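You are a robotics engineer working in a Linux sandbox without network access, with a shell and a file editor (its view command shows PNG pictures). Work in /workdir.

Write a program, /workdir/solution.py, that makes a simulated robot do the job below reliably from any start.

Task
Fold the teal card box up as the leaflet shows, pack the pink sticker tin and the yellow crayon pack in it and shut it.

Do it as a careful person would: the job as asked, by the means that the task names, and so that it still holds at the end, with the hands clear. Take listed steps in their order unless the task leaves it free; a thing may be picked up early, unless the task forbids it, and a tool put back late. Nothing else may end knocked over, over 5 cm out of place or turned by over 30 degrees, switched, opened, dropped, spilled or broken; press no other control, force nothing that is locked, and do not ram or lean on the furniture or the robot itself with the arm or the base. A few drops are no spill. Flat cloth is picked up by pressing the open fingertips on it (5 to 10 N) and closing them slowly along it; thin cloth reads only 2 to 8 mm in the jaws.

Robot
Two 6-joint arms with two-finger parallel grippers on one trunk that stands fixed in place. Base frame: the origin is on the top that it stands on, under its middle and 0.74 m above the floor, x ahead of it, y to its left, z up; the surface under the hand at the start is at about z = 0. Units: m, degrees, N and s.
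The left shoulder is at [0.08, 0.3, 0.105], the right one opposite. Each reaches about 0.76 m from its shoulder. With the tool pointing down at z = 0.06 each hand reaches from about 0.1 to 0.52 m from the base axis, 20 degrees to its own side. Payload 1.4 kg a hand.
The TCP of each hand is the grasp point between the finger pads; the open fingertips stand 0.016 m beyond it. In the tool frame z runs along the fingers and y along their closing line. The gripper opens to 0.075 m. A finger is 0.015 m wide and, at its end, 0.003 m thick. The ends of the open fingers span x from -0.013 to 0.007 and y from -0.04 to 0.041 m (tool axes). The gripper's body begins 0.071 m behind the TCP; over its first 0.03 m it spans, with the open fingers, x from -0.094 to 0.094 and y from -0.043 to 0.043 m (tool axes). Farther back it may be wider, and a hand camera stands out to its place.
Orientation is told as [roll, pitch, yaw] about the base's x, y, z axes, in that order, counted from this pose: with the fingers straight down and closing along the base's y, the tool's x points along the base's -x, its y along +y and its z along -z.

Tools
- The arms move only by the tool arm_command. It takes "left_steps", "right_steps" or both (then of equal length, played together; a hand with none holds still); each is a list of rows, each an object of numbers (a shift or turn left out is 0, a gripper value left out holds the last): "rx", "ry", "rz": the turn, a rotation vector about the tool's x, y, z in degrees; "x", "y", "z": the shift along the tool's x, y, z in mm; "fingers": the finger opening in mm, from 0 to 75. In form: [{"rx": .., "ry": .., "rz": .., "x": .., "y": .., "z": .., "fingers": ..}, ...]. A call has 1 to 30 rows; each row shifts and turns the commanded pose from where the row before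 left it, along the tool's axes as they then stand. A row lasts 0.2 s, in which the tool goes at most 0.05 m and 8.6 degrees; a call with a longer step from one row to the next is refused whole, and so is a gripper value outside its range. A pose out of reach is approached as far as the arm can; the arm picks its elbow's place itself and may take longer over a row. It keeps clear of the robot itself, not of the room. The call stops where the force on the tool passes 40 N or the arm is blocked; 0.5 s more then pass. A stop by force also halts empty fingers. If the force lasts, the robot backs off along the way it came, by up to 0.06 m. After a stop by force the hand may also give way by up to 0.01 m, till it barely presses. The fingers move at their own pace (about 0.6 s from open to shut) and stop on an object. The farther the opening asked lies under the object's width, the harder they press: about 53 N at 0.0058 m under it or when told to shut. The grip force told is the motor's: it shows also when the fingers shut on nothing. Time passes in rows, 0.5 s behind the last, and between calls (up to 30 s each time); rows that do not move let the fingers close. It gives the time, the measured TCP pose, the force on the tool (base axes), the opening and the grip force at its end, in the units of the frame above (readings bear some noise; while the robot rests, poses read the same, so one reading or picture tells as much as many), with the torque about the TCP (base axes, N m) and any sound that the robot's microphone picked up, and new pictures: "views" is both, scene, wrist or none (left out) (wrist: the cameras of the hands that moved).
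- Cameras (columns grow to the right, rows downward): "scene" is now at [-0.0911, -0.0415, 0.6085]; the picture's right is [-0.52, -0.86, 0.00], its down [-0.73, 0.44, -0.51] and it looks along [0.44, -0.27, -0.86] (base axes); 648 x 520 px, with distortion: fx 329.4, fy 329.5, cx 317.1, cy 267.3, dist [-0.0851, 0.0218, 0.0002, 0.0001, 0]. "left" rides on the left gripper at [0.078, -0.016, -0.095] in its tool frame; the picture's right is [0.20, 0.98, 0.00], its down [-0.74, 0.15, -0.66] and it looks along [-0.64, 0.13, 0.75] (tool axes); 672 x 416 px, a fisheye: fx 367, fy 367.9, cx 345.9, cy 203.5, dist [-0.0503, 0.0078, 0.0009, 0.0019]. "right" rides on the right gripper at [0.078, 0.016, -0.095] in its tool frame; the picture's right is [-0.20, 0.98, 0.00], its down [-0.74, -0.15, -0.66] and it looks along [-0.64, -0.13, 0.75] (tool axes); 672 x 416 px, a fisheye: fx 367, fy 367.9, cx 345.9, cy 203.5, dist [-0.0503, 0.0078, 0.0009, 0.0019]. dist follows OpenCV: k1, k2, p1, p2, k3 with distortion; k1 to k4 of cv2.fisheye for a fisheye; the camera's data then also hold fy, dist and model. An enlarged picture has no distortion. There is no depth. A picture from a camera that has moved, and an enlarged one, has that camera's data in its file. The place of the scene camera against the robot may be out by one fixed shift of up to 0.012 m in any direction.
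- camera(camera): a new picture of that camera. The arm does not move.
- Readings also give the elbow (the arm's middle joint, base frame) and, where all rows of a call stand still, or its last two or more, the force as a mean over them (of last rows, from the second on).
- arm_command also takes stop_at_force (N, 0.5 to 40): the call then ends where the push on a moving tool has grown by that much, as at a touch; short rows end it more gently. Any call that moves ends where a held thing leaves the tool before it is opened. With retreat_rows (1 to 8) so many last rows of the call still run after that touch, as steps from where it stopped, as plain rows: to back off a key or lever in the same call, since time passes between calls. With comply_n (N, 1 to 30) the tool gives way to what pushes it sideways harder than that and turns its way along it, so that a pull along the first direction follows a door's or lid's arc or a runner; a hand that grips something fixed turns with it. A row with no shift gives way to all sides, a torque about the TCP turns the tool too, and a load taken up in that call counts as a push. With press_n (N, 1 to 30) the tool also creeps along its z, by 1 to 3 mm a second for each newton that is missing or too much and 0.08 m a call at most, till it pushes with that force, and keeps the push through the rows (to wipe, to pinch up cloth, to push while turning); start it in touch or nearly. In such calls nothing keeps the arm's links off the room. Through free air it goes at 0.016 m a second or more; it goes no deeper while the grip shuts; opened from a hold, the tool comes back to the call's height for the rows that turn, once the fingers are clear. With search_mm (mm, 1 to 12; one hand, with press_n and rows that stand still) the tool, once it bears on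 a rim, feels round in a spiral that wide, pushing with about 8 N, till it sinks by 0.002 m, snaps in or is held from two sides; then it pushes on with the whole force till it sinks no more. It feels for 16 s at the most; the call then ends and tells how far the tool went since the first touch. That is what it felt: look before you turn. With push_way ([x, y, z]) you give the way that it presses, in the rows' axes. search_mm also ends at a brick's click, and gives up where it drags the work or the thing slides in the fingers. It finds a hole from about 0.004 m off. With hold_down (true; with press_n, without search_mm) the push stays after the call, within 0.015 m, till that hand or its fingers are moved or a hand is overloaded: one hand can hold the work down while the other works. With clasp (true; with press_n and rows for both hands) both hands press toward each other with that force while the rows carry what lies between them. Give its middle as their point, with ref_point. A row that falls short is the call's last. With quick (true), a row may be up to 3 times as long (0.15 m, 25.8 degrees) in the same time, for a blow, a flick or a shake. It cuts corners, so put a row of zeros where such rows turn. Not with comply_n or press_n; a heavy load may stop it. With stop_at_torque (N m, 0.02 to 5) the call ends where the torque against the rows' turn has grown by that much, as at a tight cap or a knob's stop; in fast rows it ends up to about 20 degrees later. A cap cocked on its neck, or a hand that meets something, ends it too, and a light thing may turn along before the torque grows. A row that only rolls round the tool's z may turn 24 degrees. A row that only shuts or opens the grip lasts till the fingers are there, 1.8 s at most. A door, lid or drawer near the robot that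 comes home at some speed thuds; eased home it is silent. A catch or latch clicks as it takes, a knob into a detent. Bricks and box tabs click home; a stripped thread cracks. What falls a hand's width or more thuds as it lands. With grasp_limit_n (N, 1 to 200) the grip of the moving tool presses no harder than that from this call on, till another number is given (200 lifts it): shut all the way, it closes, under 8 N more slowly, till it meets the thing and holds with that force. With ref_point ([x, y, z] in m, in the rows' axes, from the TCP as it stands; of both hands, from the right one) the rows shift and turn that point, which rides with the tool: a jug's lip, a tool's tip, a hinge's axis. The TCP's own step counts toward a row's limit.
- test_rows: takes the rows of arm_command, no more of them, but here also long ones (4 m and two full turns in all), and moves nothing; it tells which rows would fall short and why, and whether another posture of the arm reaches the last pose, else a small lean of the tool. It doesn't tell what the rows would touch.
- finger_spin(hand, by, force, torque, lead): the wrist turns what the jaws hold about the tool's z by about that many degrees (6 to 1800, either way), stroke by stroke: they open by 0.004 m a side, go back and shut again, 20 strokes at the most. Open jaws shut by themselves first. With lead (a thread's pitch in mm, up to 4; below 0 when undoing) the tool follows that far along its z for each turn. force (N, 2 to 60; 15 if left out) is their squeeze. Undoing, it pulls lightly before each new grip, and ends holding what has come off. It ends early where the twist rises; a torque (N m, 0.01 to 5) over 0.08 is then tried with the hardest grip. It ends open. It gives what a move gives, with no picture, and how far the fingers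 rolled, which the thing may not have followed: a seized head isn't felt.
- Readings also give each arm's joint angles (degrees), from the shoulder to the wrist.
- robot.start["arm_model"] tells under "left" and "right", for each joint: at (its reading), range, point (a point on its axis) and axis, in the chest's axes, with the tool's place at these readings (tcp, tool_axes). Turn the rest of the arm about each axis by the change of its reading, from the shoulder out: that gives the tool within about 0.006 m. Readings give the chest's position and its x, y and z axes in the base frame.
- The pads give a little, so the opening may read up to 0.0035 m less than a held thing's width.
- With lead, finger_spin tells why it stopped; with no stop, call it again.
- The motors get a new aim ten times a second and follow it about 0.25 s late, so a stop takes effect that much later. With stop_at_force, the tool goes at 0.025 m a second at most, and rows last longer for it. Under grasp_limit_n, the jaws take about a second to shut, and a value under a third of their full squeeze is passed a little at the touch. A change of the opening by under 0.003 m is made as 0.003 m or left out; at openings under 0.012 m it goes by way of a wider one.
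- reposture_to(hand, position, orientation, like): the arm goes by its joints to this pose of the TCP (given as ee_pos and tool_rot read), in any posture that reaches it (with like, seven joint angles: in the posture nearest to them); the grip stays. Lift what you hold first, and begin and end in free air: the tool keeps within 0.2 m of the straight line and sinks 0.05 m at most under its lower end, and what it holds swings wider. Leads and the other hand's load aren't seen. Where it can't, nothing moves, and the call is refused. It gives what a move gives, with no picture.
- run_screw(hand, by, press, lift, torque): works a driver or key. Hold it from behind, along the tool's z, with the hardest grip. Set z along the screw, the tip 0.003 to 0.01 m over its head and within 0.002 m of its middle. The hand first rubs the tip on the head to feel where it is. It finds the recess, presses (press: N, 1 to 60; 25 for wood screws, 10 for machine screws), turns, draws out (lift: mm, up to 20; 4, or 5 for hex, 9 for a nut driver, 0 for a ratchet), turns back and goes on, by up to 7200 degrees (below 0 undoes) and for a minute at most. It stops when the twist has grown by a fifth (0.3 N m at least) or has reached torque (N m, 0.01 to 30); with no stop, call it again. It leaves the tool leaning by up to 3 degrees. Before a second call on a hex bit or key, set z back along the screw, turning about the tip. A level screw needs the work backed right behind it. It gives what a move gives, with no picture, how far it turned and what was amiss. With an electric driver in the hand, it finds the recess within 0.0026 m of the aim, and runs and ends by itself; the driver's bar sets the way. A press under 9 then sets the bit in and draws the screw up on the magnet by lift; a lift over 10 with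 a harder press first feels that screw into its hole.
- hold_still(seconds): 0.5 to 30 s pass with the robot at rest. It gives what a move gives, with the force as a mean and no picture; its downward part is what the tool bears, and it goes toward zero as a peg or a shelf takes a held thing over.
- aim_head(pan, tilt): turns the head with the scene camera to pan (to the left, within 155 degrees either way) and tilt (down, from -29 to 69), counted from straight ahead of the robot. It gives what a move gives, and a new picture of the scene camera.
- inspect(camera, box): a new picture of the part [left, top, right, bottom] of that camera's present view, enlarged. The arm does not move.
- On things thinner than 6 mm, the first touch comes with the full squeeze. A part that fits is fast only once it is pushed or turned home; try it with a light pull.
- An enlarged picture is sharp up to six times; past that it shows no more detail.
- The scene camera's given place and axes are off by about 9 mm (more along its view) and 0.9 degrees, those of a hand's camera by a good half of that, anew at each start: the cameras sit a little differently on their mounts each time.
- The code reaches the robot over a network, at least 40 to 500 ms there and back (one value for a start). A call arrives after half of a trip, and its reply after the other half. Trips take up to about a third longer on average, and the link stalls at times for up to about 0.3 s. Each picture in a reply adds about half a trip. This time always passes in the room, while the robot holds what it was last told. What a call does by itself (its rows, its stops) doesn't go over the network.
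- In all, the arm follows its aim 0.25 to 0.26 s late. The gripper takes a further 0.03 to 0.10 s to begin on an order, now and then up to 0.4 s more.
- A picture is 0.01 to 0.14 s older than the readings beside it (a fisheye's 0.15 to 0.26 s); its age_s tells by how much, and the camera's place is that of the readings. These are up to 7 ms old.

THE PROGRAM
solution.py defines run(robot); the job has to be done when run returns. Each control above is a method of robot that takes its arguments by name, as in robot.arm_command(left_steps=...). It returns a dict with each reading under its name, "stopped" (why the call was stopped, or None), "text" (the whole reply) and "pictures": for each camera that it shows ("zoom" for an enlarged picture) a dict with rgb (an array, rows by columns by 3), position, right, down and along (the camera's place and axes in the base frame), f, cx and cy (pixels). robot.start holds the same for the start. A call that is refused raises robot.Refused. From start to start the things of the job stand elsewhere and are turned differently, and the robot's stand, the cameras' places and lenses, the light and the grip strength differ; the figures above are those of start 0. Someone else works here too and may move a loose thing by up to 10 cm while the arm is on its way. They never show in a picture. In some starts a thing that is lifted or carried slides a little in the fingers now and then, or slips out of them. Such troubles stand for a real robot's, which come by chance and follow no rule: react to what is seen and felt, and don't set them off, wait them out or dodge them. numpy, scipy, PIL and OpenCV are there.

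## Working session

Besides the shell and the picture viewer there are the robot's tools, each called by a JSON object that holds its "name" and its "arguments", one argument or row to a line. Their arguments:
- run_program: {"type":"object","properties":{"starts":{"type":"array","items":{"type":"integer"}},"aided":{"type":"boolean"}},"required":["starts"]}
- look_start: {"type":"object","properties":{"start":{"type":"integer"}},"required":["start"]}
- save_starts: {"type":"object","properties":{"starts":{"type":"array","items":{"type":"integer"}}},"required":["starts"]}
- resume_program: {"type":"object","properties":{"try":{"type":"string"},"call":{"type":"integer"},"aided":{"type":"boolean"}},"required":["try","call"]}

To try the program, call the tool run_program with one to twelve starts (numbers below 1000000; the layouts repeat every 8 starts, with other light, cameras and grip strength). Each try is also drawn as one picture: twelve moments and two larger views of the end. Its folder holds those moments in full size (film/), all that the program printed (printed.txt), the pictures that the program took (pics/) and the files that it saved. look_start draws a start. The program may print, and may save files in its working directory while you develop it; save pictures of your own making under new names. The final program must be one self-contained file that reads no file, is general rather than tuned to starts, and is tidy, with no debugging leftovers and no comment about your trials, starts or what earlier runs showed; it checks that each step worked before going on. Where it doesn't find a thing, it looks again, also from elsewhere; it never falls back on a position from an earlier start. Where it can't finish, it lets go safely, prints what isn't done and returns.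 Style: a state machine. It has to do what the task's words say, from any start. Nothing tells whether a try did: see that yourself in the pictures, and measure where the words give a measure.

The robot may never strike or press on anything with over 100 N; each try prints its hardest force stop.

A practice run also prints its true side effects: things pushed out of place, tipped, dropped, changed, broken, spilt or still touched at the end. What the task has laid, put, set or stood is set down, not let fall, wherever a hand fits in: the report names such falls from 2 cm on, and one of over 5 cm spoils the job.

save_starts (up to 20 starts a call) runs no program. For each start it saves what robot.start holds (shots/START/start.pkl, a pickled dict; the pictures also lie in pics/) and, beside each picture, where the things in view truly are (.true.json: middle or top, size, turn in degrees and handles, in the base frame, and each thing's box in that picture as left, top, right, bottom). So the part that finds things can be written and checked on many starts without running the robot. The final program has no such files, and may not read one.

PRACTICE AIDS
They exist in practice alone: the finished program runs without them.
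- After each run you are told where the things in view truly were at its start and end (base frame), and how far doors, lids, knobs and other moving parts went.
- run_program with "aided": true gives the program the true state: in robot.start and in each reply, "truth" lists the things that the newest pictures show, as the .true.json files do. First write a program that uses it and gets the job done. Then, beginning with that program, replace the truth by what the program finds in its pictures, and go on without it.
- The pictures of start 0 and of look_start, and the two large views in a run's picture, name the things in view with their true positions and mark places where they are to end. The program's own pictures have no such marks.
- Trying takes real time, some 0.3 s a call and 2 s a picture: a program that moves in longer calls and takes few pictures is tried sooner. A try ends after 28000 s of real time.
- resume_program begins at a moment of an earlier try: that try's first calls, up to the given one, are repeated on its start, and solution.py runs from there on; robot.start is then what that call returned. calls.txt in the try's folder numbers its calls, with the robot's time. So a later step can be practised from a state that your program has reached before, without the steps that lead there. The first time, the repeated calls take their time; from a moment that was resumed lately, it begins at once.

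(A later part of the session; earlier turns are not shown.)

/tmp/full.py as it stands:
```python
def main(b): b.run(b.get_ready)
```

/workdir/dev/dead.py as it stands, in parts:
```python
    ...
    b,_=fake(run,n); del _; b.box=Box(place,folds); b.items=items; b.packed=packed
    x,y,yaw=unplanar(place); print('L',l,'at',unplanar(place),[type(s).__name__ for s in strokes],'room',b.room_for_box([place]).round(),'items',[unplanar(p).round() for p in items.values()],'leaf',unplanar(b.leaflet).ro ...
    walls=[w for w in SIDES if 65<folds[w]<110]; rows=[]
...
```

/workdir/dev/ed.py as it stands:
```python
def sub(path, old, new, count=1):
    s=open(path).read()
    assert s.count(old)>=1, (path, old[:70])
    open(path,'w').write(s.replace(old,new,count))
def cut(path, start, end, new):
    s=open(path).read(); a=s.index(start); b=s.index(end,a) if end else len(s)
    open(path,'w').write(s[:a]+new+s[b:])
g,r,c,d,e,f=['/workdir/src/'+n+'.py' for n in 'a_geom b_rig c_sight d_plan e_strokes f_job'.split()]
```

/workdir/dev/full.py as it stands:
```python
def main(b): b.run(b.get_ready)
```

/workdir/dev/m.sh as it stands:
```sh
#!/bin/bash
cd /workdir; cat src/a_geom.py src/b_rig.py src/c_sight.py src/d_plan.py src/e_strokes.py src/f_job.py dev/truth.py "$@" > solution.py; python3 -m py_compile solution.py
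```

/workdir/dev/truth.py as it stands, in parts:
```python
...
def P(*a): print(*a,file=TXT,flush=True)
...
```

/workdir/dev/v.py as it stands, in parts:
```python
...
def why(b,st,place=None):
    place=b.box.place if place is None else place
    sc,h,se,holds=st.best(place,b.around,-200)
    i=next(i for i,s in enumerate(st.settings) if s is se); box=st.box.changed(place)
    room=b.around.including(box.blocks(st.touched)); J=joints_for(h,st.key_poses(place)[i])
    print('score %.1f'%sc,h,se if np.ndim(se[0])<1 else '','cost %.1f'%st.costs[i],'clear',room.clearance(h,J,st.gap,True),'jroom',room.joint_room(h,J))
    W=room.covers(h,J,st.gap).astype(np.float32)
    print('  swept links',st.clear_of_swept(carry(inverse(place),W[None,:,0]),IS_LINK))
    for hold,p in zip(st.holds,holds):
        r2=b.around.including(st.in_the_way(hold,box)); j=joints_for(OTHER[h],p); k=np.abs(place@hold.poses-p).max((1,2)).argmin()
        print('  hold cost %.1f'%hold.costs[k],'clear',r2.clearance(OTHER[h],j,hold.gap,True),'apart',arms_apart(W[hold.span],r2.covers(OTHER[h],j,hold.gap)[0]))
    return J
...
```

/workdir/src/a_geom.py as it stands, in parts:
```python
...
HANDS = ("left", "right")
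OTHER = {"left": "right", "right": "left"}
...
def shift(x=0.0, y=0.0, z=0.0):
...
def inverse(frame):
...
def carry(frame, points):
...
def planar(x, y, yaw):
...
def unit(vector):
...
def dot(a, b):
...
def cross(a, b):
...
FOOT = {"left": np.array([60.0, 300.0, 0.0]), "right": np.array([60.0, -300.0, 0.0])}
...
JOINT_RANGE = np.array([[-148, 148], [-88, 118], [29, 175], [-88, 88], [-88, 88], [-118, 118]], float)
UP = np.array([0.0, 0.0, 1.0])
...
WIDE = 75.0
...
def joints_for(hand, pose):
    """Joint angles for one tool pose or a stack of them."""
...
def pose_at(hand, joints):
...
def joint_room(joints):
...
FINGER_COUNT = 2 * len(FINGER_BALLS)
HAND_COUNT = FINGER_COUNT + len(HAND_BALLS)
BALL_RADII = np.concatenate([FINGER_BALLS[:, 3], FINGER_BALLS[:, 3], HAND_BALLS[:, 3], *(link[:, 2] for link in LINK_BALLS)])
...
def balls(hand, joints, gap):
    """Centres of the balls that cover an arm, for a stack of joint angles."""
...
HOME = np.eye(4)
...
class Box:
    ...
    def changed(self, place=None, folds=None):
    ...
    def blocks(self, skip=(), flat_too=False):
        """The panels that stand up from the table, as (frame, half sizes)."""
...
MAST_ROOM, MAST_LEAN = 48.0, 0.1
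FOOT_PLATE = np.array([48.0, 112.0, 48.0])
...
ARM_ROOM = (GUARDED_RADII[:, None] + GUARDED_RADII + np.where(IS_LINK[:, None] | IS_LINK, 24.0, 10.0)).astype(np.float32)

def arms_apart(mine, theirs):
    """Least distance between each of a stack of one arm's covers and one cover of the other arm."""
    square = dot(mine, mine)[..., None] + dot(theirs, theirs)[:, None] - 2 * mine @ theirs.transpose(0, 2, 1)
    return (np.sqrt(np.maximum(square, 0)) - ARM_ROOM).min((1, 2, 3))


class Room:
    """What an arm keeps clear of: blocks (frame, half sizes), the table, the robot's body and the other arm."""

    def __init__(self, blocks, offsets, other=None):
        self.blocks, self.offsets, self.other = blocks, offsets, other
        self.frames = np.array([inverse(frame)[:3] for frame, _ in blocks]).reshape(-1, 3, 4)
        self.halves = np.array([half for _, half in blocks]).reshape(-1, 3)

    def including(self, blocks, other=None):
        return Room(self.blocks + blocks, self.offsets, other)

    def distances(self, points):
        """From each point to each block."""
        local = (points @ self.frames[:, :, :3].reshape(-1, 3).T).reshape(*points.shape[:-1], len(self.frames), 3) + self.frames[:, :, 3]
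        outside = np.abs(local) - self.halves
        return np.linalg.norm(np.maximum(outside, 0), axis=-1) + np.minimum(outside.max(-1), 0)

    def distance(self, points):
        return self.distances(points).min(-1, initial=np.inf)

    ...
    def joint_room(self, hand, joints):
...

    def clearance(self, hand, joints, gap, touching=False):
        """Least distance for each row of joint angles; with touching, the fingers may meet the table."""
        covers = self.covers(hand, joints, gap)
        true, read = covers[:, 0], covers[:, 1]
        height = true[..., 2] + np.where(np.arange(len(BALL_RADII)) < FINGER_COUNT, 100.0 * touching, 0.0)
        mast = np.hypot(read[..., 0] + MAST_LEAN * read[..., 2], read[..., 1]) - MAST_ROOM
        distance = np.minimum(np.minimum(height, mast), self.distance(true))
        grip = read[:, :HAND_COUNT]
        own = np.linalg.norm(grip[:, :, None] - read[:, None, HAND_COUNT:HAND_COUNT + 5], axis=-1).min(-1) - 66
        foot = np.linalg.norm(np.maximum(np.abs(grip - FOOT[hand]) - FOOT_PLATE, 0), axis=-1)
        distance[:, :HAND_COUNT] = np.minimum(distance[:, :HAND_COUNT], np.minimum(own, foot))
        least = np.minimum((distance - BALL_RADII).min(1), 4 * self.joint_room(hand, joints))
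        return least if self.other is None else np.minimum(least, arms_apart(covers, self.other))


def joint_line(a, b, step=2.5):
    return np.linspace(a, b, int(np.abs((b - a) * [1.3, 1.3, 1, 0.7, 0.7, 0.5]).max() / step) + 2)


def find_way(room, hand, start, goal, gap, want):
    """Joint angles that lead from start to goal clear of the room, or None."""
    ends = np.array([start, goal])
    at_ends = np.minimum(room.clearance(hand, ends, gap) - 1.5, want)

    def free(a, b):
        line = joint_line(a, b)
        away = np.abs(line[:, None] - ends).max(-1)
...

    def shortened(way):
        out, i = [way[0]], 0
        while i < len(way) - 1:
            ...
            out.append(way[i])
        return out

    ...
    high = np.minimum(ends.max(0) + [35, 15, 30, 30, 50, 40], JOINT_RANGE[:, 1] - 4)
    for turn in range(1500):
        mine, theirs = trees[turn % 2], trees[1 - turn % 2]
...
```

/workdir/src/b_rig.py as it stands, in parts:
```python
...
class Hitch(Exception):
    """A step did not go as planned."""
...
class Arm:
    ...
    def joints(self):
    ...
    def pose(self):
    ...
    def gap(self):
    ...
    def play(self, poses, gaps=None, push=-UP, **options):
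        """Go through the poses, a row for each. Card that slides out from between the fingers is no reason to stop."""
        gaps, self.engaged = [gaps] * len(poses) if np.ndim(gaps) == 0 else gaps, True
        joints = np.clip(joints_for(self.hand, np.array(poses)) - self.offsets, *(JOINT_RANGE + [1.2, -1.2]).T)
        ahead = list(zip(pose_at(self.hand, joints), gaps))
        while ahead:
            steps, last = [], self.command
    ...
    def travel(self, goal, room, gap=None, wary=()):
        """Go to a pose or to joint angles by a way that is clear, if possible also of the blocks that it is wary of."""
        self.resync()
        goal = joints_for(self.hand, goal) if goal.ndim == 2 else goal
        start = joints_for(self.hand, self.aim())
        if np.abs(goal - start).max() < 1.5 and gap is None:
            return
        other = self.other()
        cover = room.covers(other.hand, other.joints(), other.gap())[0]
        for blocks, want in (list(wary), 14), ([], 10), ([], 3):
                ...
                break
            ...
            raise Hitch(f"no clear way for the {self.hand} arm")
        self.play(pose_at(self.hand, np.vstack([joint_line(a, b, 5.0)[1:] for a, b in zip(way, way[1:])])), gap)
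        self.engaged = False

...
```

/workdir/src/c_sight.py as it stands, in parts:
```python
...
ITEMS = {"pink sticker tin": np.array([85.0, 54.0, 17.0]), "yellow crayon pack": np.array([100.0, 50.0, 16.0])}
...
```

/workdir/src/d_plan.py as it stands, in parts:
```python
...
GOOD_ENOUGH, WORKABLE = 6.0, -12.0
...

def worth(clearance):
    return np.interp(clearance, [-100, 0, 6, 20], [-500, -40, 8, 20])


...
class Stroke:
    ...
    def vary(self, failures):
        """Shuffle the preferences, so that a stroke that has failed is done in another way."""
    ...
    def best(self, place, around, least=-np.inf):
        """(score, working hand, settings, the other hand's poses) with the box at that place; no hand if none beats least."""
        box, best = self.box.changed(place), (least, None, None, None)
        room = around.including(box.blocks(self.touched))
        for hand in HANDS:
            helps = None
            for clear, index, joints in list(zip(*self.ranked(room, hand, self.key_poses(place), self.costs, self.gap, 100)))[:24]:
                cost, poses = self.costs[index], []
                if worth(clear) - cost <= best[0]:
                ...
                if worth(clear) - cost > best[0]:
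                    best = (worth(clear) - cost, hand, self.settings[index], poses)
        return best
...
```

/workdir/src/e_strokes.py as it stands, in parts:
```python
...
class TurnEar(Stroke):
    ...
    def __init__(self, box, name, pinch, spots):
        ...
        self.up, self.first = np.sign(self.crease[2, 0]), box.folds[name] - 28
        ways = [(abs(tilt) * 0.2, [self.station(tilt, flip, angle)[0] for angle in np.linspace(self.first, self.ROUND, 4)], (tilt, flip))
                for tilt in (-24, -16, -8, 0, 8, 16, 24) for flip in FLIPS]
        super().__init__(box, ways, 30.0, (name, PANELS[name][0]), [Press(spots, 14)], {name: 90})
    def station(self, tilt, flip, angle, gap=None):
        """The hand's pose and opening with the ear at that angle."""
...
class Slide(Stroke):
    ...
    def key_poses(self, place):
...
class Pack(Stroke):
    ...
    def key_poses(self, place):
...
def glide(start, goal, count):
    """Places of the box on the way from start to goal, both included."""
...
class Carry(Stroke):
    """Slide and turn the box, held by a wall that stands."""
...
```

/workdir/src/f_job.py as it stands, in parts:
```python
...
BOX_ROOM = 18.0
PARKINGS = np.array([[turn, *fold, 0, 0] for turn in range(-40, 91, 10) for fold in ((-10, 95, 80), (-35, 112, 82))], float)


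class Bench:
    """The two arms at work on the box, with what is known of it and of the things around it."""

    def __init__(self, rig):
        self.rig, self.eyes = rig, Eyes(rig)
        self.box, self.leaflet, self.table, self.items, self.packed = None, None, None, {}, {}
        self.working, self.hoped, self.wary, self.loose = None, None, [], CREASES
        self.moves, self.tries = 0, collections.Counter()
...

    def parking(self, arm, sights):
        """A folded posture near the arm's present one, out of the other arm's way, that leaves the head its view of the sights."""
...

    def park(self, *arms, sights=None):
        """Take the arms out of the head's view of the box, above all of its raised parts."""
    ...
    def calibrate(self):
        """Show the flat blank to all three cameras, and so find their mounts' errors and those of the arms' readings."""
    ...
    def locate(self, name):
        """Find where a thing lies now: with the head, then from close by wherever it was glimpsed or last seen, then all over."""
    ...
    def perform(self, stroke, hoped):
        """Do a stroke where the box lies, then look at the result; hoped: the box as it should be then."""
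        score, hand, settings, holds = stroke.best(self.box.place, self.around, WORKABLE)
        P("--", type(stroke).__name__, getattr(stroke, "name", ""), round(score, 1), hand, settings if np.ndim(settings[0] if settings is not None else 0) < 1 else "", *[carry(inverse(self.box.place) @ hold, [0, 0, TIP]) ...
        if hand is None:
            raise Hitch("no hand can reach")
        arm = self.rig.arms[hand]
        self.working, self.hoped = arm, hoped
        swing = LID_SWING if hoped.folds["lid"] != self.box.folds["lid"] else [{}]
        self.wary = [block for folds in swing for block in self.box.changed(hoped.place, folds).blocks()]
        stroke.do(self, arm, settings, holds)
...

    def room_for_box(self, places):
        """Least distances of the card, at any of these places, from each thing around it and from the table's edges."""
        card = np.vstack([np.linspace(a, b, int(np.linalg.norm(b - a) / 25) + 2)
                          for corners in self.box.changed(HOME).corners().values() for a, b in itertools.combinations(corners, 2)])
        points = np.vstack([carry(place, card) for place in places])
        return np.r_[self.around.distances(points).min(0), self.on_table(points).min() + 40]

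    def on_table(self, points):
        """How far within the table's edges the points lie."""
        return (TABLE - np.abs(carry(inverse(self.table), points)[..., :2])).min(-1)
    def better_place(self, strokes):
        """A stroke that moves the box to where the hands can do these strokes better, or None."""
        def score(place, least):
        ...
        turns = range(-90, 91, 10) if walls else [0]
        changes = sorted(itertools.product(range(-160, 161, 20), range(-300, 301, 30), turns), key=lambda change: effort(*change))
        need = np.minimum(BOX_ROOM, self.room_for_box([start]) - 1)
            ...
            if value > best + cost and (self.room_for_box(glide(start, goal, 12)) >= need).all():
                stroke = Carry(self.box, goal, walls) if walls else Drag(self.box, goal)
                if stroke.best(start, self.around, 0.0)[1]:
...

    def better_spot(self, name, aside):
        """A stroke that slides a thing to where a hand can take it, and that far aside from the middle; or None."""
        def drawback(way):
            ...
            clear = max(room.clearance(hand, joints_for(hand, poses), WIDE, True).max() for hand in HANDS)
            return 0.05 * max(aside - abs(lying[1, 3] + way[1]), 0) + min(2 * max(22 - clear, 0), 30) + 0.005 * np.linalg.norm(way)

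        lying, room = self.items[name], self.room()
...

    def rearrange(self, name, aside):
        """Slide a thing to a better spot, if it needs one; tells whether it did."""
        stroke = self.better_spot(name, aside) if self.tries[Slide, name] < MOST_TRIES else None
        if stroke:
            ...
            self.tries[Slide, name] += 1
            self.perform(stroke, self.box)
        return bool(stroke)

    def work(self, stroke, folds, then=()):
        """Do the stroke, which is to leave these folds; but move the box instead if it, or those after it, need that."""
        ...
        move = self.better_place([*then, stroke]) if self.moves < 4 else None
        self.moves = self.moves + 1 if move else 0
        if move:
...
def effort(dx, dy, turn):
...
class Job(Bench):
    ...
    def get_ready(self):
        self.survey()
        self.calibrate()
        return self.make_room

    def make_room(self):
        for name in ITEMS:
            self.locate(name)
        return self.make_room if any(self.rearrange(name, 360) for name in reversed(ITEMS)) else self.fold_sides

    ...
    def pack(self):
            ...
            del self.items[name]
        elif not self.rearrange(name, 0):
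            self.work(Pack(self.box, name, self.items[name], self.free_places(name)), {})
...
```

```bash
cd /workdir; PYTHONPATH=dev python3 - <<'EOF'
from ed import *
cut(g,'    def clearance(self, hand','def joint_line','''    def clearances(self, hand, joints, gap, touching=False):
        """For each row of joint angles, the least distance from each thing; with touching, the fingers may meet the table."""
        covers = self.covers(hand, joints, gap)
        true, read = covers[:, 0], covers[:, 1]
        height = true[..., 2] + np.where(np.arange(len(BALL_RADII)) < FINGER_COUNT, 100.0 * touching, 0.0)
        body, grip = np.hypot(read[..., 0] + MAST_LEAN * read[..., 2], read[..., 1]) - MAST_ROOM, read[:, :HAND_COUNT]
        own = np.linalg.norm(grip[:, :, None] - read[:, None, HAND_COUNT:HAND_COUNT + 5], axis=-1).min(-1) - 66
        foot = np.linalg.norm(np.maximum(np.abs(grip - FOOT[hand]) - FOOT_PLATE, 0), axis=-1)
        body[:, :HAND_COUNT] = np.min([body[:, :HAND_COUNT], own, foot], 0)
        return np.column_stack([(np.dstack([self.distances(true), height, body]) - BALL_RADII[:, None]).min(1), 4 * self.joint_room(hand, joints)]
                               + ([] if self.other is None else [arms_apart(covers, self.other)]))

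    def clearance(self, hand, joints, gap, touching=False):
        return self.clearances(hand, joints, gap, touching).min(1)


''')
cut(g,'    at_ends = np.minimum(room.clearance','    def shortened','''    at_ends = np.minimum(room.clearances(hand, ends, gap) - 1.5, want)

    def free(a, b):
        line = joint_line(a, b)
        away = np.abs(line[:, None] - ends).max(-1)[..., None]
        return ((room.clearances(hand, line, gap) >= np.minimum(want, (at_ends + 0.6 * np.maximum(away - 2, 0)).min(1))).all()
                and np.abs(joints_for(hand, pose_at(hand, line)) - line).max() < 1)

''')
sub(g,"for turn in range(1500):","for turn in range(800):")
sub(r,'''        joints = np.clip(joints_for(self.hand, np.array(poses)) - self.offsets, *(JOINT_RANGE + [1.2, -1.2]).T)
        ahead = list(zip(pose_at(self.hand, joints), gaps))
''','''        joints = joints_for(self.hand, np.array(poses)) - self.offsets
        if joint_room(joints).min() < -25:
            raise Hitch(f"the {self.hand} arm can't reach that far")
        ahead = list(zip(pose_at(self.hand, np.clip(joints, *(JOINT_RANGE + [1.2, -1.2]).T)), gaps))
''')
cut(r,'''        cover = room.covers(other.hand''','''        self.play(pose_at(self.hand, np.vstack''','''        cover, width = room.covers(other.hand, other.joints(), other.gap())[0], max(self.gap(), gap or 0)
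        wary = [block for block, clear in zip(wary, Room(list(wary), room.offsets).clearances(self.hand, start[None], width)[0]) if clear > 0]
        ways = (find_way(room.including(blocks, cover), self.hand, start, goal, width, want) for blocks, want in ((wary, 14), ([], 9), ([], 3)))
        if room.including([], cover).clearance(self.hand, goal[None], width)[0] < -12 or not (way := next(filter(None, ways), None)):
            P("   no way", self.hand, room.including([], cover).clearances(self.hand, np.array([start, goal]), width).min(0))
            raise Hitch(f"no clear way for the {self.hand} arm")
''')
sub(d,'''        room = around.including(box.blocks(self.touched))
        for hand in HANDS:
            helps = None
''','''        for hand in HANDS:
            idle = None if self.holds else around.covers(OTHER[hand], parkings(OTHER[hand])[ASIDE], 0)[0]
            helps, room = None, around.including(box.blocks(self.touched), idle)
''')
sub(d,'''"""(score, working hand, settings, the other hand's poses) with''','''"""(score, working hand, its way's index, the other hand's poses) with''')
sub(d,"hand, self.settings[index], poses)","hand, index, poses)")
sub(d,'''

def worth(clearance):''','''PARKINGS = np.array([[turn, *fold, 0, 0] for turn in range(-40, 91, 10) for fold in ((-10, 95, 80), (-35, 112, 82))], float)
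ASIDE = 18


def parkings(hand):
    """Folded postures, turned from the middle to the arm's own side."""
    return PARKINGS * [1 if hand == "left" else -1, 1, 1, 1, 1, 1]


def worth(clearance):''')
cut(f,"PARKINGS =","\n\nclass Bench","")
cut(f,'    def parking(self','    def park(self','''    def parking(self, arm, sights, other=None):
        """A folded posture near the arm's present one that leaves the head its view of the sights, and the other arm its room."""
        options, eye = parkings(arm.hand), self.eyes.whole.pose[:3, 3]
        aside = np.linalg.norm(cross(balls(arm.hand, options, WIDE)[:, :, None] - eye, unit(sights - eye)), axis=-1)
        hidden = (aside < BALL_RADII[:, None] + 8).any(1).mean(1)
        clear = [self.room().including(self.wary, cover).clearance(arm.hand, options, WIDE) for cover in ([None] if other is None else other)]
        return options[(150 * hidden + 0.1 * np.abs(options - arm.joints())[:, :3].max(1) + 0.3 * np.maximum(20 - PARKINGS[:, 0], 0)
                        - 2 * np.minimum(np.min(clear, 0), 35)).argmin()]

    def make_way(self, arm, poses):
        """Turn the other arm away if it is near where this one is going."""
        other, room = arm.other(), self.room()
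        covers = room.covers(arm.hand, joints_for(arm.hand, poses), WIDE)
        if arms_apart(covers, room.covers(other.hand, other.joints(), other.gap())[0]).min() < 20:
            other.travel(self.parking(other, 1000 * UP[None], covers), room)

''')
sub(f,'''        score, hand, settings, holds = stroke.best(self.box.place, self.around, WORKABLE)
''','''        score, hand, way, holds = stroke.best(self.box.place, self.around, WORKABLE)
        settings = stroke.settings[way or 0]
''')
sub(f,'''        arm = self.rig.arms[hand]
        self.working, self.hoped = arm, hoped
''','''        arm = self.rig.arms[hand]
        self.make_way(arm, stroke.key_poses(self.box.place)[way])
        self.working, self.hoped = arm, hoped
''')
cut(f,'    def room_for_box','    def on_table','''    def room_for_box(self, places):
        """At each of these places, the card's least distances from each thing around it and from the table's edges."""
        hull = self.corners(self.box.changed(HOME))
        card = np.vstack([np.linspace(a, b, int(np.linalg.norm(b - a) / 30) + 2)[1:]
                          for corners in self.box.changed(HOME).corners().values() for a, b in zip(corners, np.roll(corners, 1, 0))])
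        card, around = card[np.unique(np.round(card / 15), axis=0, return_index=True)[1]], self.around
        return np.array([np.r_[around.distances(points).min(0), self.on_table(points).min() + 40] for points in (carry(place, card) for place in places)])

'''.replace('''        hull = self.corners(self.box.changed(HOME))
''',''))
cut(f,'''        changes = sorted(itertools.product(range(-160''','''                stroke = Carry(''','''        goals = [(2 + effort(dx, dy, turn) + 0.02 * max(math.hypot(x + dx - 260, y + dy) - 120, 0), planar(x + dx, y + dy, yaw + turn))
                 for dx, dy, turn in itertools.product(range(-160, 161, 20), range(-300, 301, 30), turns)
                 if 140 < x + dx < 440 and abs(y + dy) < 380]
        need = np.minimum(BOX_ROOM, self.room_for_box([start])[0] - 1)
        for cost, goal in sorted(itertools.compress(goals, self.room_for_box([goal for _, goal in goals]).min(1) > BOX_ROOM), key=lambda goal: goal[0]):
            if best + cost > 17:
                break
            value = min(score(goal, best + cost), 17.0)
            if value > best + cost and (self.room_for_box(glide(start, goal, 12)) >= need).all():
''')
sub('/workdir/dev/v.py',"i=next(i for i,s in enumerate(st.settings) if s is se)","i=se; se=st.settings[i]")
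sub('/workdir/dev/dead.py',"b.room_for_box([place]).round()","b.room_for_box([place])[0].round()")
EOF
dev/m.sh dev/full.py && export OMP_NUM_THREADS=1 OPENBLAS_NUM_THREADS=1 && (dev/py.sh dev/dead.py 7 > /tmp/a.txt 2>&1 & dev/py.sh -m cProfile -o /tmp/prof dev/dry.py 060_start4 - | tr -d '\n' | cut -c1-1500; wait); echo; cat /tmp/a.txt; python3 -c "
import pstats; pstats.Stats('/tmp/prof').sort_stats('cumtime').print_stats(22)" | tail -26 | cut -c1-130
```

```text
060_start4 6s =>315,-350; Slide yellow crayon pack 14.7 r; =>441,-279; Slide pink sticker tin 14.7 r; =>471,-369; Slide pink sticker tin 14.7 r; LiftEdge r side 20.0 l; FoldOver r side 14.4 l; ->245,-6,47; Carry lid 20.0 l; LiftEdge l side 20.0 l; FoldOver l side 18.5 r; TurnEar r back ear 19.0 l; TurnEar l back ear 7.7 r;   !   no way left [ 63.7  88.1 224.7 395.  236.1 200.5  29.5 105.2  25.  108.9 106.2 167.7  33.   39.7 -24.1  63.8];   !HITCH turn_ears no clear way for the left arm

L 7 at [ 253.3 -222.8   53. ] ['TurnEar'] room [ 17. 113. 298. 327. 107.  92. 139.] items [array([ 365., -549.,   10.]), array([ 508., -425.,   57.])] leaf [452. -27. -55.]
  good 12 free of items 0 path ok 0 carry ok 0
[[373, -343, 38, 16, -2, -2, 20], [373, -343, 53, 13, -2, -2, 20], [353, -343, 38, 11, -2, -2, 20], [393, -343, 53, 16, -2, -3, 20], [353, -343, 68, 10, -2, -4, 20], [353, -303, 53, 10, -2, -4, 20]]
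  ranges [ 333.3 -342.8   38. ] [ 393.3 -302.8   68. ]

   ncalls  tottime  percall  cumtime  percall filename:lineno(function)
    388/1    0.003    0.000    7.438    7.438 {built-in method builtins.exec}
        1    0.001    0.001    7.438    7.438 dev/dry.py:1(<module>)
        1    0.000    0.000    6.973    6.973 /workdir/solution.py:2140(run)
        6    0.000    0.000    5.740    0.957 /workdir/solution.py:2191(fold_sides)
        5    0.001    0.000    5.740    1.148 /workdir/solution.py:2182(lay_over)
        7    0.000    0.000    5.482    0.783 dev/dry.py:52(work)
        7    0.001    0.000    5.482    0.783 /workdir/solution.py:2112(work)
        7    0.008    0.001    4.633    0.662 /workdir/solution.py:2049(better_place)
      170    0.030    0.000    4.368    0.026 /workdir/solution.py:1236(best)
     1099    0.341    0.000    4.046    0.004 /workdir/solution.py:304(clearances)
      141    0.003    0.000    4.035    0.029 /workdir/solution.py:2051(score)
      942    0.002    0.000    3.830    0.004 /workdir/solution.py:316(clearance)
      382    0.012    0.000    3.704    0.010 /workdir/solution.py:1225(ranked)
    77572    3.132    0.000    3.132    0.000 {method 'reduce' of 'numpy.ufunc' objects}
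     6278    0.436    0.000    2.877    0.000 /workdir/solution.py:287(distances)
    14832    0.006    0.000    1.684    0.000 {method 'max' of 'numpy.ndarray' objects}
       10    0.001    0.000    1.086    0.109 /workdir/solution.py:2000(perform)
        4    0.000    0.000    0.892    0.223 /workdir/solution.py:2169(make_room)
       58    0.000    0.000    0.892    0.015 {built-in method builtins.any}
       11    0.000    0.000    0.892    0.081 /workdir/solution.py:2172(<genexpr>)
```

```bash
cd /workdir; PYTHONPATH=dev python3 - <<'EOF'
from ed import *
cut(g,'''        self.frames = np.array([inverse(frame)[:3]''','''    def including''','''        self.frames = np.array([inverse(frame)[:3] for frame, _ in blocks], np.float32).reshape(-1, 3, 4).transpose(1, 2, 0)
        self.halves = np.array([half for _, half in blocks], np.float32).reshape(-1, 3).T

''')
cut(g,'''        local = (points @ self.frames''','''    def distance(self''','''        flat = points.reshape(-1, 3).astype(np.float32)
        outside = [np.abs(flat @ row[:3] + row[3]) - half for row, half in zip(self.frames, self.halves)]
        distances = np.sqrt(sum(np.maximum(part, 0) ** 2 for part in outside)) + np.minimum(functools.reduce(np.maximum, outside), 0)
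        return distances.reshape(*points.shape[:-1], len(self.blocks))

''')
sub(g,'''        own = np.linalg.norm(grip[:, :, None] - read[:, None, HAND_COUNT:HAND_COUNT + 5], axis=-1).min(-1) - 66
''','''        own = np.sqrt(squares_apart(read[:, HAND_COUNT:HAND_COUNT + 5], grip).min(1)) - 66
''')
cut(g,'def arms_apart','class Room','''def squares_apart(these, those):
    return np.maximum(dot(these, these)[..., None] + dot(those, those)[..., None, :] - 2 * these @ those.swapaxes(-1, -2), 0)


def arms_apart(mine, theirs):
    """Least distance between each of a stack of one arm's covers and one cover of the other arm."""
    return (np.sqrt(squares_apart(mine, theirs)) - ARM_ROOM).min((1, 2, 3))


''')
sub(r,'''        goal = joints_for(self.hand, goal) if goal.ndim == 2 else goal
''','''        goal = joints_for(self.hand, goal) if goal.ndim == 2 else goal
        goal = np.clip(goal - self.offsets, *(JOINT_RANGE + [1.5, -1.5]).T) + self.offsets
''')
sub(e,'''        ways = [(abs(tilt) * 0.2, [self.station(tilt, flip, angle)[0] for angle in np.linspace(self.first, self.ROUND, 4)], (tilt, flip))
''','''        ways = [(abs(tilt) * 0.2, [self.station(tilt, flip, angle)[0] @ shift(z=-back)
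                                   for angle, back in zip(np.linspace(self.first, self.ROUND, 4)[[0, 0, 1, 2, 3]], (30, 0, 0, 0, 0))], (tilt, flip))
''')
sub(f,'''    def better_spot(self, name, aside):
        """A stroke that slides a thing to where a hand can take it, and that far aside from the middle; or None."""''',
'''    def better_spot(self, name, aside, zone):
        """A stroke that slides a thing to where a hand can take it, that far aside from the middle and out of the zone; or None."""''')
sub(f,'''            return 0.05 * max(aside - abs(lying[1, 3] + way[1]), 0) + min(2 * max(22 - clear, 0), 30) + 0.005 * np.linalg.norm(way)
''','''            return (0.05 * max(aside - abs(lying[1, 3] + way[1]), 0) + min(2 * max(22 - clear, 0), 30) + 0.005 * np.linalg.norm(way)
                    + 3 * max(32 - zone.distance(outline + way).min(), 0))
''')
sub(f,'''    def rearrange(self, name, aside):
        """Slide a thing to a better spot, if it needs one; tells whether it did."""
        stroke = self.better_spot(name, aside) if''','''    def rearrange(self, name, aside=0, places=()):
        """Slide a thing to a better spot if it needs one, or is in the way of the box at these places; tells whether it did."""
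        zone = Room([block for place in places for block in self.box.changed(place).blocks(flat_too=True)], None)
        stroke = self.better_spot(name, aside, zone) if''')
sub(f,"self.rearrange(name, 0)","self.rearrange(name)")
cut(f,'''    def work(self''','''        self.moves = self.moves + 1''','''    def clear_way(self, stroke):
        """Slide a thing out of the box's way to a place where the stroke can be done; tells whether it did."""
        items, self.items = self.items, {}
        move = self.better_place([stroke])
        self.items = items
        return move and any(self.rearrange(name, places=glide(self.box.place, move.goal, 5)) for name in items)

    def work(self, stroke, folds, then=()):
        """Do the stroke, which is to leave these folds; but move the box instead if it, or those after it, need that."""
        key = type(stroke), stroke.name
        stroke.vary(self.tries[key])
        move = self.better_place([*then, stroke]) if self.moves < 4 else None
        if not move and not stroke.best(self.box.place, self.around, -2.0)[1] and self.clear_way(stroke):
            return
''')
sub(f,'''            self.perform(stroke, self.box)
        return bool(stroke)''','''            self.perform(stroke, self.box)
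            self.locate(name)
        return bool(stroke)''')
sub(f,'''        for name in ITEMS:
            self.locate(name)
        return self.make_room if''','''        return self.make_room if''')
sub(f,'''        self.calibrate()
        return self.make_room''','''        self.calibrate()
        for name in ITEMS:
            self.locate(name)
        return self.make_room''')
EOF
dev/m.sh dev/full.py && time dev/dryall.sh 0
```

```text
L0 17s LE r 20 r;FO r 13 r;->300,4,-23;C 18 r;LE l 20 r;FO l 15 l;->280,33,-22;C 20 l;TE r back 18 l;TE l back 20 l;LE inner 19 l;TE r front 17 r;TE l front 17 r;FO inner 9 r;RIW 6 r;->280,1,17;C 20 l;LE r w 20 l;FO r w 16 l;->304,-23,-13;C 20 l;LE l w 15 l;FO l w 14 l;LE lid flap 18 l;FO lid flap 17 l;LiftLid 13 l;PushLid 8 l;Pack tin 7 r;Pack pack 9 r;TuckFlap 10 l;PressLid 20 l

L1 62s =>303,-367;Slide pack 14 r;=>220,-245;Slide tin 7 l;=>460,-305;Slide tin 14 r;=>460,-365;Slide tin 14 r;LE r 20 l;FO r 15 l;LE l 18 l;FO l 6 r;TE r back 6 l;->240,377,-11;C 20 l;TE l back 11 l;->220,256,-11;C 20 l;LE inner 19 l;TE r front 16 l;->240,134,0;C 20 l;TE l front 17 r;FO inner 15 r;RIW 10 r;->286,-11,18;C 18 l;LE r w 19 l;FO r w 16 l;->402,-165,48;C 18 r;LE l w 20 l;FO l w 16 r;LE lid flap 16 r;FO lid flap 17 l;->336,-113,46;C 20 r;LiftLid 10 r;PushLid 8 l;Pack tin 7 r;Pack pack 9 r;->336,-117,26;C 20 r;TuckFlap 10 l;PressLid 20 r

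L2 73s =>249,-381;Slide pack 14 r;=>277,-287;Slide tin 13 r;=>279,-381;Slide pack 14 r;LE r 20 l;FO r 12 l;->253,32,50;C 20 l;LE l 20 l;FO l 18 r;TE r back 13 l;TE l back 12 r;LE inner 19 r;TE r front 8 l;TE l front 17 r;->193,93,1;C 20 l;FO inner 15 r;->214,180,11;C 20 l;RIW 10 r;->278,-84,30;C 18 l;LE r w 19 l;FO r w 17 l;->415,-119,60;C 20 r;LE l w 20 l;FO l w 17 r;LE lid flap 9 r;FO lid flap 13 l;->371,-97,48;C 20 r;LiftLid 12 r;PushLid 9 l;Pack tin 7 r;Pack pack 9 r;->311,-71,48;C 20 r;TuckFlap 10 l;PressLid 20 r

L3 81s =>270,-345;Slide pack 14 r;=>119,-228;Slide tin 4 l;LE r 20 l;FO r 13 l;->249,-7,43;C 20 l;LE l 20 l;FO l 18 r;TE r back 19 l;TE l back 9 r;LE inner 19 r;TE r front 12 l;TE l front 17 r;->210,82,-5;C 20 l;FO inner 14 r;->230,170,4;C 20 l;RIW 9 r;->275,84,23;C 20 l;LE r w 17 l;FO r w 16 l;->392,-159,33;C 20 r;LE l w 20 l;FO l w 13 r;LE lid flap 18 r;FO lid flap 17 l;->344,-105,51;C 20 r;LiftLid 11 r;PushLid 9 l;Pack tin -12 None;!HITCH pack no hand can reach

L4 48s =>315,-350;Slide pack 14 r;=>441,-279;Slide tin 14 r;=>471,-369;Slide tin 14 r;LE r 20 l;FO r 14 l;->245,-6,47;C 20 l;LE l 20 l;FO l 18 r;TE r back 19 l;TE l back 7 r;LE inner 19 r;TE r front 13 l;TE l front 17 r;->226,203,-1;C 20 l;FO inner 17 r;->206,171,9;C 20 l;RIW 11 r;->231,-94,17;C 18 l;LE r w 16 l;FO r w 17 l;->387,-158,48;C 20 r;LE l w 19 l;FO l w 14 r;LE lid flap 10 r;FO lid flap 17 l;->301,-105,76;C 20 r;LiftLid 11 r;->322,-109,25;C 20 r;PushLid 7 l;Pack tin 7 r;Pack pack 9 r;TuckFlap 7 l;PressLid 20 r

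L5 23s =>72,-516;Slide tin 14 r;LE r 20 r;FO r 16 r;->232,42,32;C 16 r;LE l 18 l;FO l 14 r;TE r back 19 l;->253,11,13;C 20 l;TE l back 17 l;LE inner 15 r;TE r front 15 r;TE l front 17 r;FO inner 7 r;->274,39,-16;C 20 l;RIW 11 r;->280,42,22;C 20 l;LE r w 16 l;FO r w 15 l;->220,12,-27;C 20 l;LE l w 15 l;FO l w 10 l;LE lid flap 18 l;FO lid flap 17 l;LiftLid 14 l;PushLid 8 l;Pack tin 7 r;Pack pack 9 r;TuckFlap 10 l;PressLid 20 l

L6 15s LE r 20 r;FO r 9 r;->268,61,-8;C 18 r;LE l 16 l;FO l 7 r;TE r back 8 l;TE l back 11 r;LE inner 19 l;TE r front 9 r;TE l front 17 r;FO inner 13 r;RIW 6 r;->229,30,12;C 20 l;LE r w 15 l;FO r w 17 l;->210,-1,-26;C 20 l;LE l w 15 l;FO l w 13 l;LE lid flap 18 l;FO lid flap 17 l;LiftLid 14 l;PushLid 9 l;Pack tin 7 r;Pack pack 9 r;TuckFlap 10 l;PressLid 20 l

L7 10s LE r 19 r;FO r 7 l;->270,-281,51;C 20 r;LE l 14 r;FO l 12 r;->251,-221,52;C 20 r;TE r back 17 l;->373,-372,43;=>215,-459;Slide tin 14 r;->373,-372,43;=>418,-665;Slide pack 14 r;->373,-372,43;C 20 r;TE l back 16 r;LE inner 19 r;! no way right 175 228 388 522 121 81 62 77 58 144 50 79 -20. 55 -1. 400;!HITCH turn_ears no clear way for the right arm

real	2m51.821s
user	5m32.891s
sys	0m0.728s
```

```bash
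cd /workdir; ls; wc -l src/*.py; cat dev/m.sh dev/full.py dev/dryall.sh; cat dev/dry.py; cat dev/dead.py
```

```text
__pycache__
dev
pics
runs
shots
solution.py
src
start0
   367 src/a_geom.py
   149 src/b_rig.py
   537 src/c_sight.py
   220 src/d_plan.py
   537 src/e_strokes.py
   498 src/f_job.py
  2308 total
#!/bin/bash
cd /workdir; cat src/a_geom.py src/b_rig.py src/c_sight.py src/d_plan.py src/e_strokes.py src/f_job.py dev/truth.py "$@" > solution.py; python3 -m py_compile solution.py
def main(b): b.run(b.get_ready)
#!/bin/bash
# dryall.sh SEED [layouts]
cd /workdir; seed=$1; shift; for l in ${@:-0 1 2 3 4 5 6 7}; do echo $l; done | OMP_NUM_THREADS=1 OPENBLAS_NUM_THREADS=1 xargs -P2 -I{} sh -c "dev/py.sh dev/dry.py 060_start{} - $seed > /tmp/dry_{}.txt 2>&1"
for l in ${@:-0 1 2 3 4 5 6 7}; do tr -d '\n' < /tmp/dry_$l.txt | sed -E "s/060_start/L/; s/LiftEdge/LE/g; s/FoldOver/FO/g; s/TurnEar/TE/g; s/Carry lid/C/g; s/Drag lid/D/g; s/ (side|ear|wall)//g; s/RollInnerWall inner/RIW/g; s/Lid lid/Lid/g; s/Flap lid/Flap/; s/ (pink sticker|yellow crayon)//g; s/lid wing/w/g; s/\.[0-9]//g; s/, 'play:[0-9]*'//g; s/; +/;/g; s/  +/ /g; s/WARN //g; s/[]['\"]//g"; echo; echo; done
# kinematic dry run of the whole state machine on a layout: dry.py RUN STATE [seed]
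from v import *
import solution as S, glob
run=sys.argv[1]; n=int(sys.argv[2]) if sys.argv[2]!='-' else min(int(f.split('_')[-1][:-4]) for f in glob.glob('/workdir/runs/%s/state_*.pkl'%run))
seed=int(sys.argv[3]) if len(sys.argv)>3 else 0; rng=np.random.default_rng(seed)
b,SN=fake(run,n); r0=[s for s in SN if s[2].get('call',0)<=n][-1][2]; scene=[s for s in SN if s[0]=='scene' and s[2].get('call',0)<=n][-1]
b.rig.reply=r0; b.eyes.whole=view_of(b,scene); b.rig.reply=dict(r0)
if not b.packed and b.loose==CREASES:
    T={}
    for s in SN[:8]: T.update(s[3])
    b.items={k:planar(T[k]['centre'][0]*1000,T[k]['centre'][1]*1000,T[k]['yaw']) for k in ITEMS}
del SN
OUT=[]
def PP(*a):
    s=' '.join(map(str,a))
    if s.startswith('--'): OUT.append(' '.join(s.split('(')[0].split('call')[0].split('[')[0].split()[1:]).replace('right','r').replace('left','l'))
    elif s.startswith('SLIDE'): OUT.append('=>%d,%d'%tuple(a[2][:2]+a[3][:2]))
    elif s.startswith('MOVE'):
        if a[1] is not None: OUT.append('->%d,%d,%d'%tuple(a[1]))
    elif 'HITCH' in s or 'WARN' in s or 'no way' in s: OUT.append('\n  !'+s+'\n')
S.P=PP; S.show=lambda *a,**k:None; S.compare=S.show; S.print=S.show
S.TRUTH.update({k:dict(centre=0,yaw=0) for k in ITEMS})
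def setpose(h,pose):
    r=b.rig.reply; r[h+'_ee_pos']=pose[:3,3]/1000; r[h+'_tool_rot']=Rotation.from_matrix(pose[:3,:3]@DOWN[:3,:3]).as_euler('xyz',degrees=True)
for arm in b.rig.arms.values(): arm.command=arm.reading()
def ask(control,**k):
    rig=b.rig
    if control=='arm_command':
        for h in HANDS:
            if h+'_steps' in k:
                arm=rig.arms[h]; pose=arm.reading(); J=[]
                for row in k[h+'_steps']:
                    pose=pose@twist(np.array([row[q] for q in ROW_KEYS])); J.append(joints_for(h,pose))
                    if 'fingers' in row: rig.reply[h+'_finger_gap']=row['fingers']/1000
                J=np.array(J); setpose(h,pose); o=arm.other(); room=b.around
                if 'press_n' in k: rig.clicks+=1
                cov=room.covers(h,J+arm.offsets,arm.gap()); rd=cov[:,1]
                w=dict(joint=joint_room(J).min(),arms=arms_apart(cov,room.covers(o.hand,o.joints(),o.gap())[0]).min()+5,
                       leaf=(Room(room.blocks[:4],None).distance(cov[:,0])-BALL_RADII).min()-3,mast=(np.hypot(rd[...,0]+MAST_LEAN*rd[...,2],rd[...,1])-MAST_ROOM-BALL_RADII).min()+4)
                for q,val in w.items():
                    if val<0: PP('WARN',h,q,round(val,1),'j%d'%(1+np.minimum(J-JOINT_RANGE[:,0],JOINT_RANGE[:,1]-J).min(0).argmin()) if q=='joint' else '',[f.name+':%d'%f.lineno for f in traceback.extract_stack() if f.filename.endswith('solution.py')][-3:-1])
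    return rig.reply
b.rig.ask=ask
def look(self):
    box=self.hoped or self.box
    if self.hoped and np.abs(self.hoped.place-self.box.place).max()>8: box=box.changed(box.place@planar(*rng.normal(0,[4,4,1.5])))
    self.box=box; self.park(); self.hoped,self.wary=None,[]
Bench.look=look; Bench.register=lambda *a,**k:None; Bench.locate=lambda s,name:s.items[name]
b.eyes.wrist=lambda arm:None; S.find_item=lambda v,name:(b.items[name],0); Pack.is_held=lambda s,a:True; LiftEdge.level=lambda *a:None
S.MOST_HITCHES=0
LASTW=[]; _work=Bench.work
def work(self,stroke,folds,then=()):
    LASTW[:]=[*then,stroke]; _work(self,stroke,folds,then)
Bench.work=work
t0=time.time(); b.run(getattr(b,sys.argv[4]) if len(sys.argv)>4 else b.make_room)
print(run,'%ds'%(time.time()-t0),'; '.join(OUT))
if 'HITCH' in ''.join(OUT) and LASTW:
    pickle.dump((run,n,b.box.place,b.box.folds,b.items,b.packed,b.loose,LASTW),open('/tmp/dead_%s.pkl'%run[-1],'wb'))
from v import *
import solution as S
for l in sys.argv[1:]:
    run,n,place,folds,items,packed,loose,strokes=pickle.load(open('/tmp/dead_%s.pkl'%l,'rb'))
    b,_=fake(run,n); del _; b.box=Box(place,folds); b.items=items; b.packed=packed
    x,y,yaw=unplanar(place); print('L',l,'at',unplanar(place),[type(s).__name__ for s in strokes],'room',b.room_for_box([place])[0].round(),'items',[unplanar(p).round() for p in items.values()],'leaf',unplanar(b.leaflet).round())
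    walls=[w for w in SIDES if 65<folds[w]<110]; rows=[]
    for dx,dy,t in itertools.product(range(-140,141,20),range(-280,281,40),range(-90,91,15)):
        g=planar(x+dx,y+dy,yaw+t)
        if not(140<x+dx<440 and abs(y+dy)<380): continue
        b.items={}; r0=b.room_for_box([g]).min()
        if r0<14: b.items=items; continue
        b.items=items; r1=b.room_for_box([g]).min()
        if r1<14: b.items={}
        sc=min(s.best(g,b.around,0)[0] for s in strokes); b.items=items
        if sc>0:
            rp=b.room_for_box(glide(place,g,12)).min(); c=Carry(b.box,g,walls).best(place,b.around,-12)[0]
            rows.append((x+dx,y+dy,yaw+t,sc,r1,rp,c))
    R=np.array(rows).reshape(-1,7); print('  good',len(R),'free of items',(R[:,4]>=14).sum(),'path ok',(R[:,5]>=14).sum(),'carry ok',((R[:,5]>=14)&(R[:,6]>0)).sum())
    print(R[np.argsort(-np.minimum(R[:,3],12)-np.minimum(R[:,5],14))][:6].round().astype(int).tolist())
    if len(R): print('  ranges',R[:,:3].min(0),R[:,:3].max(0))
```

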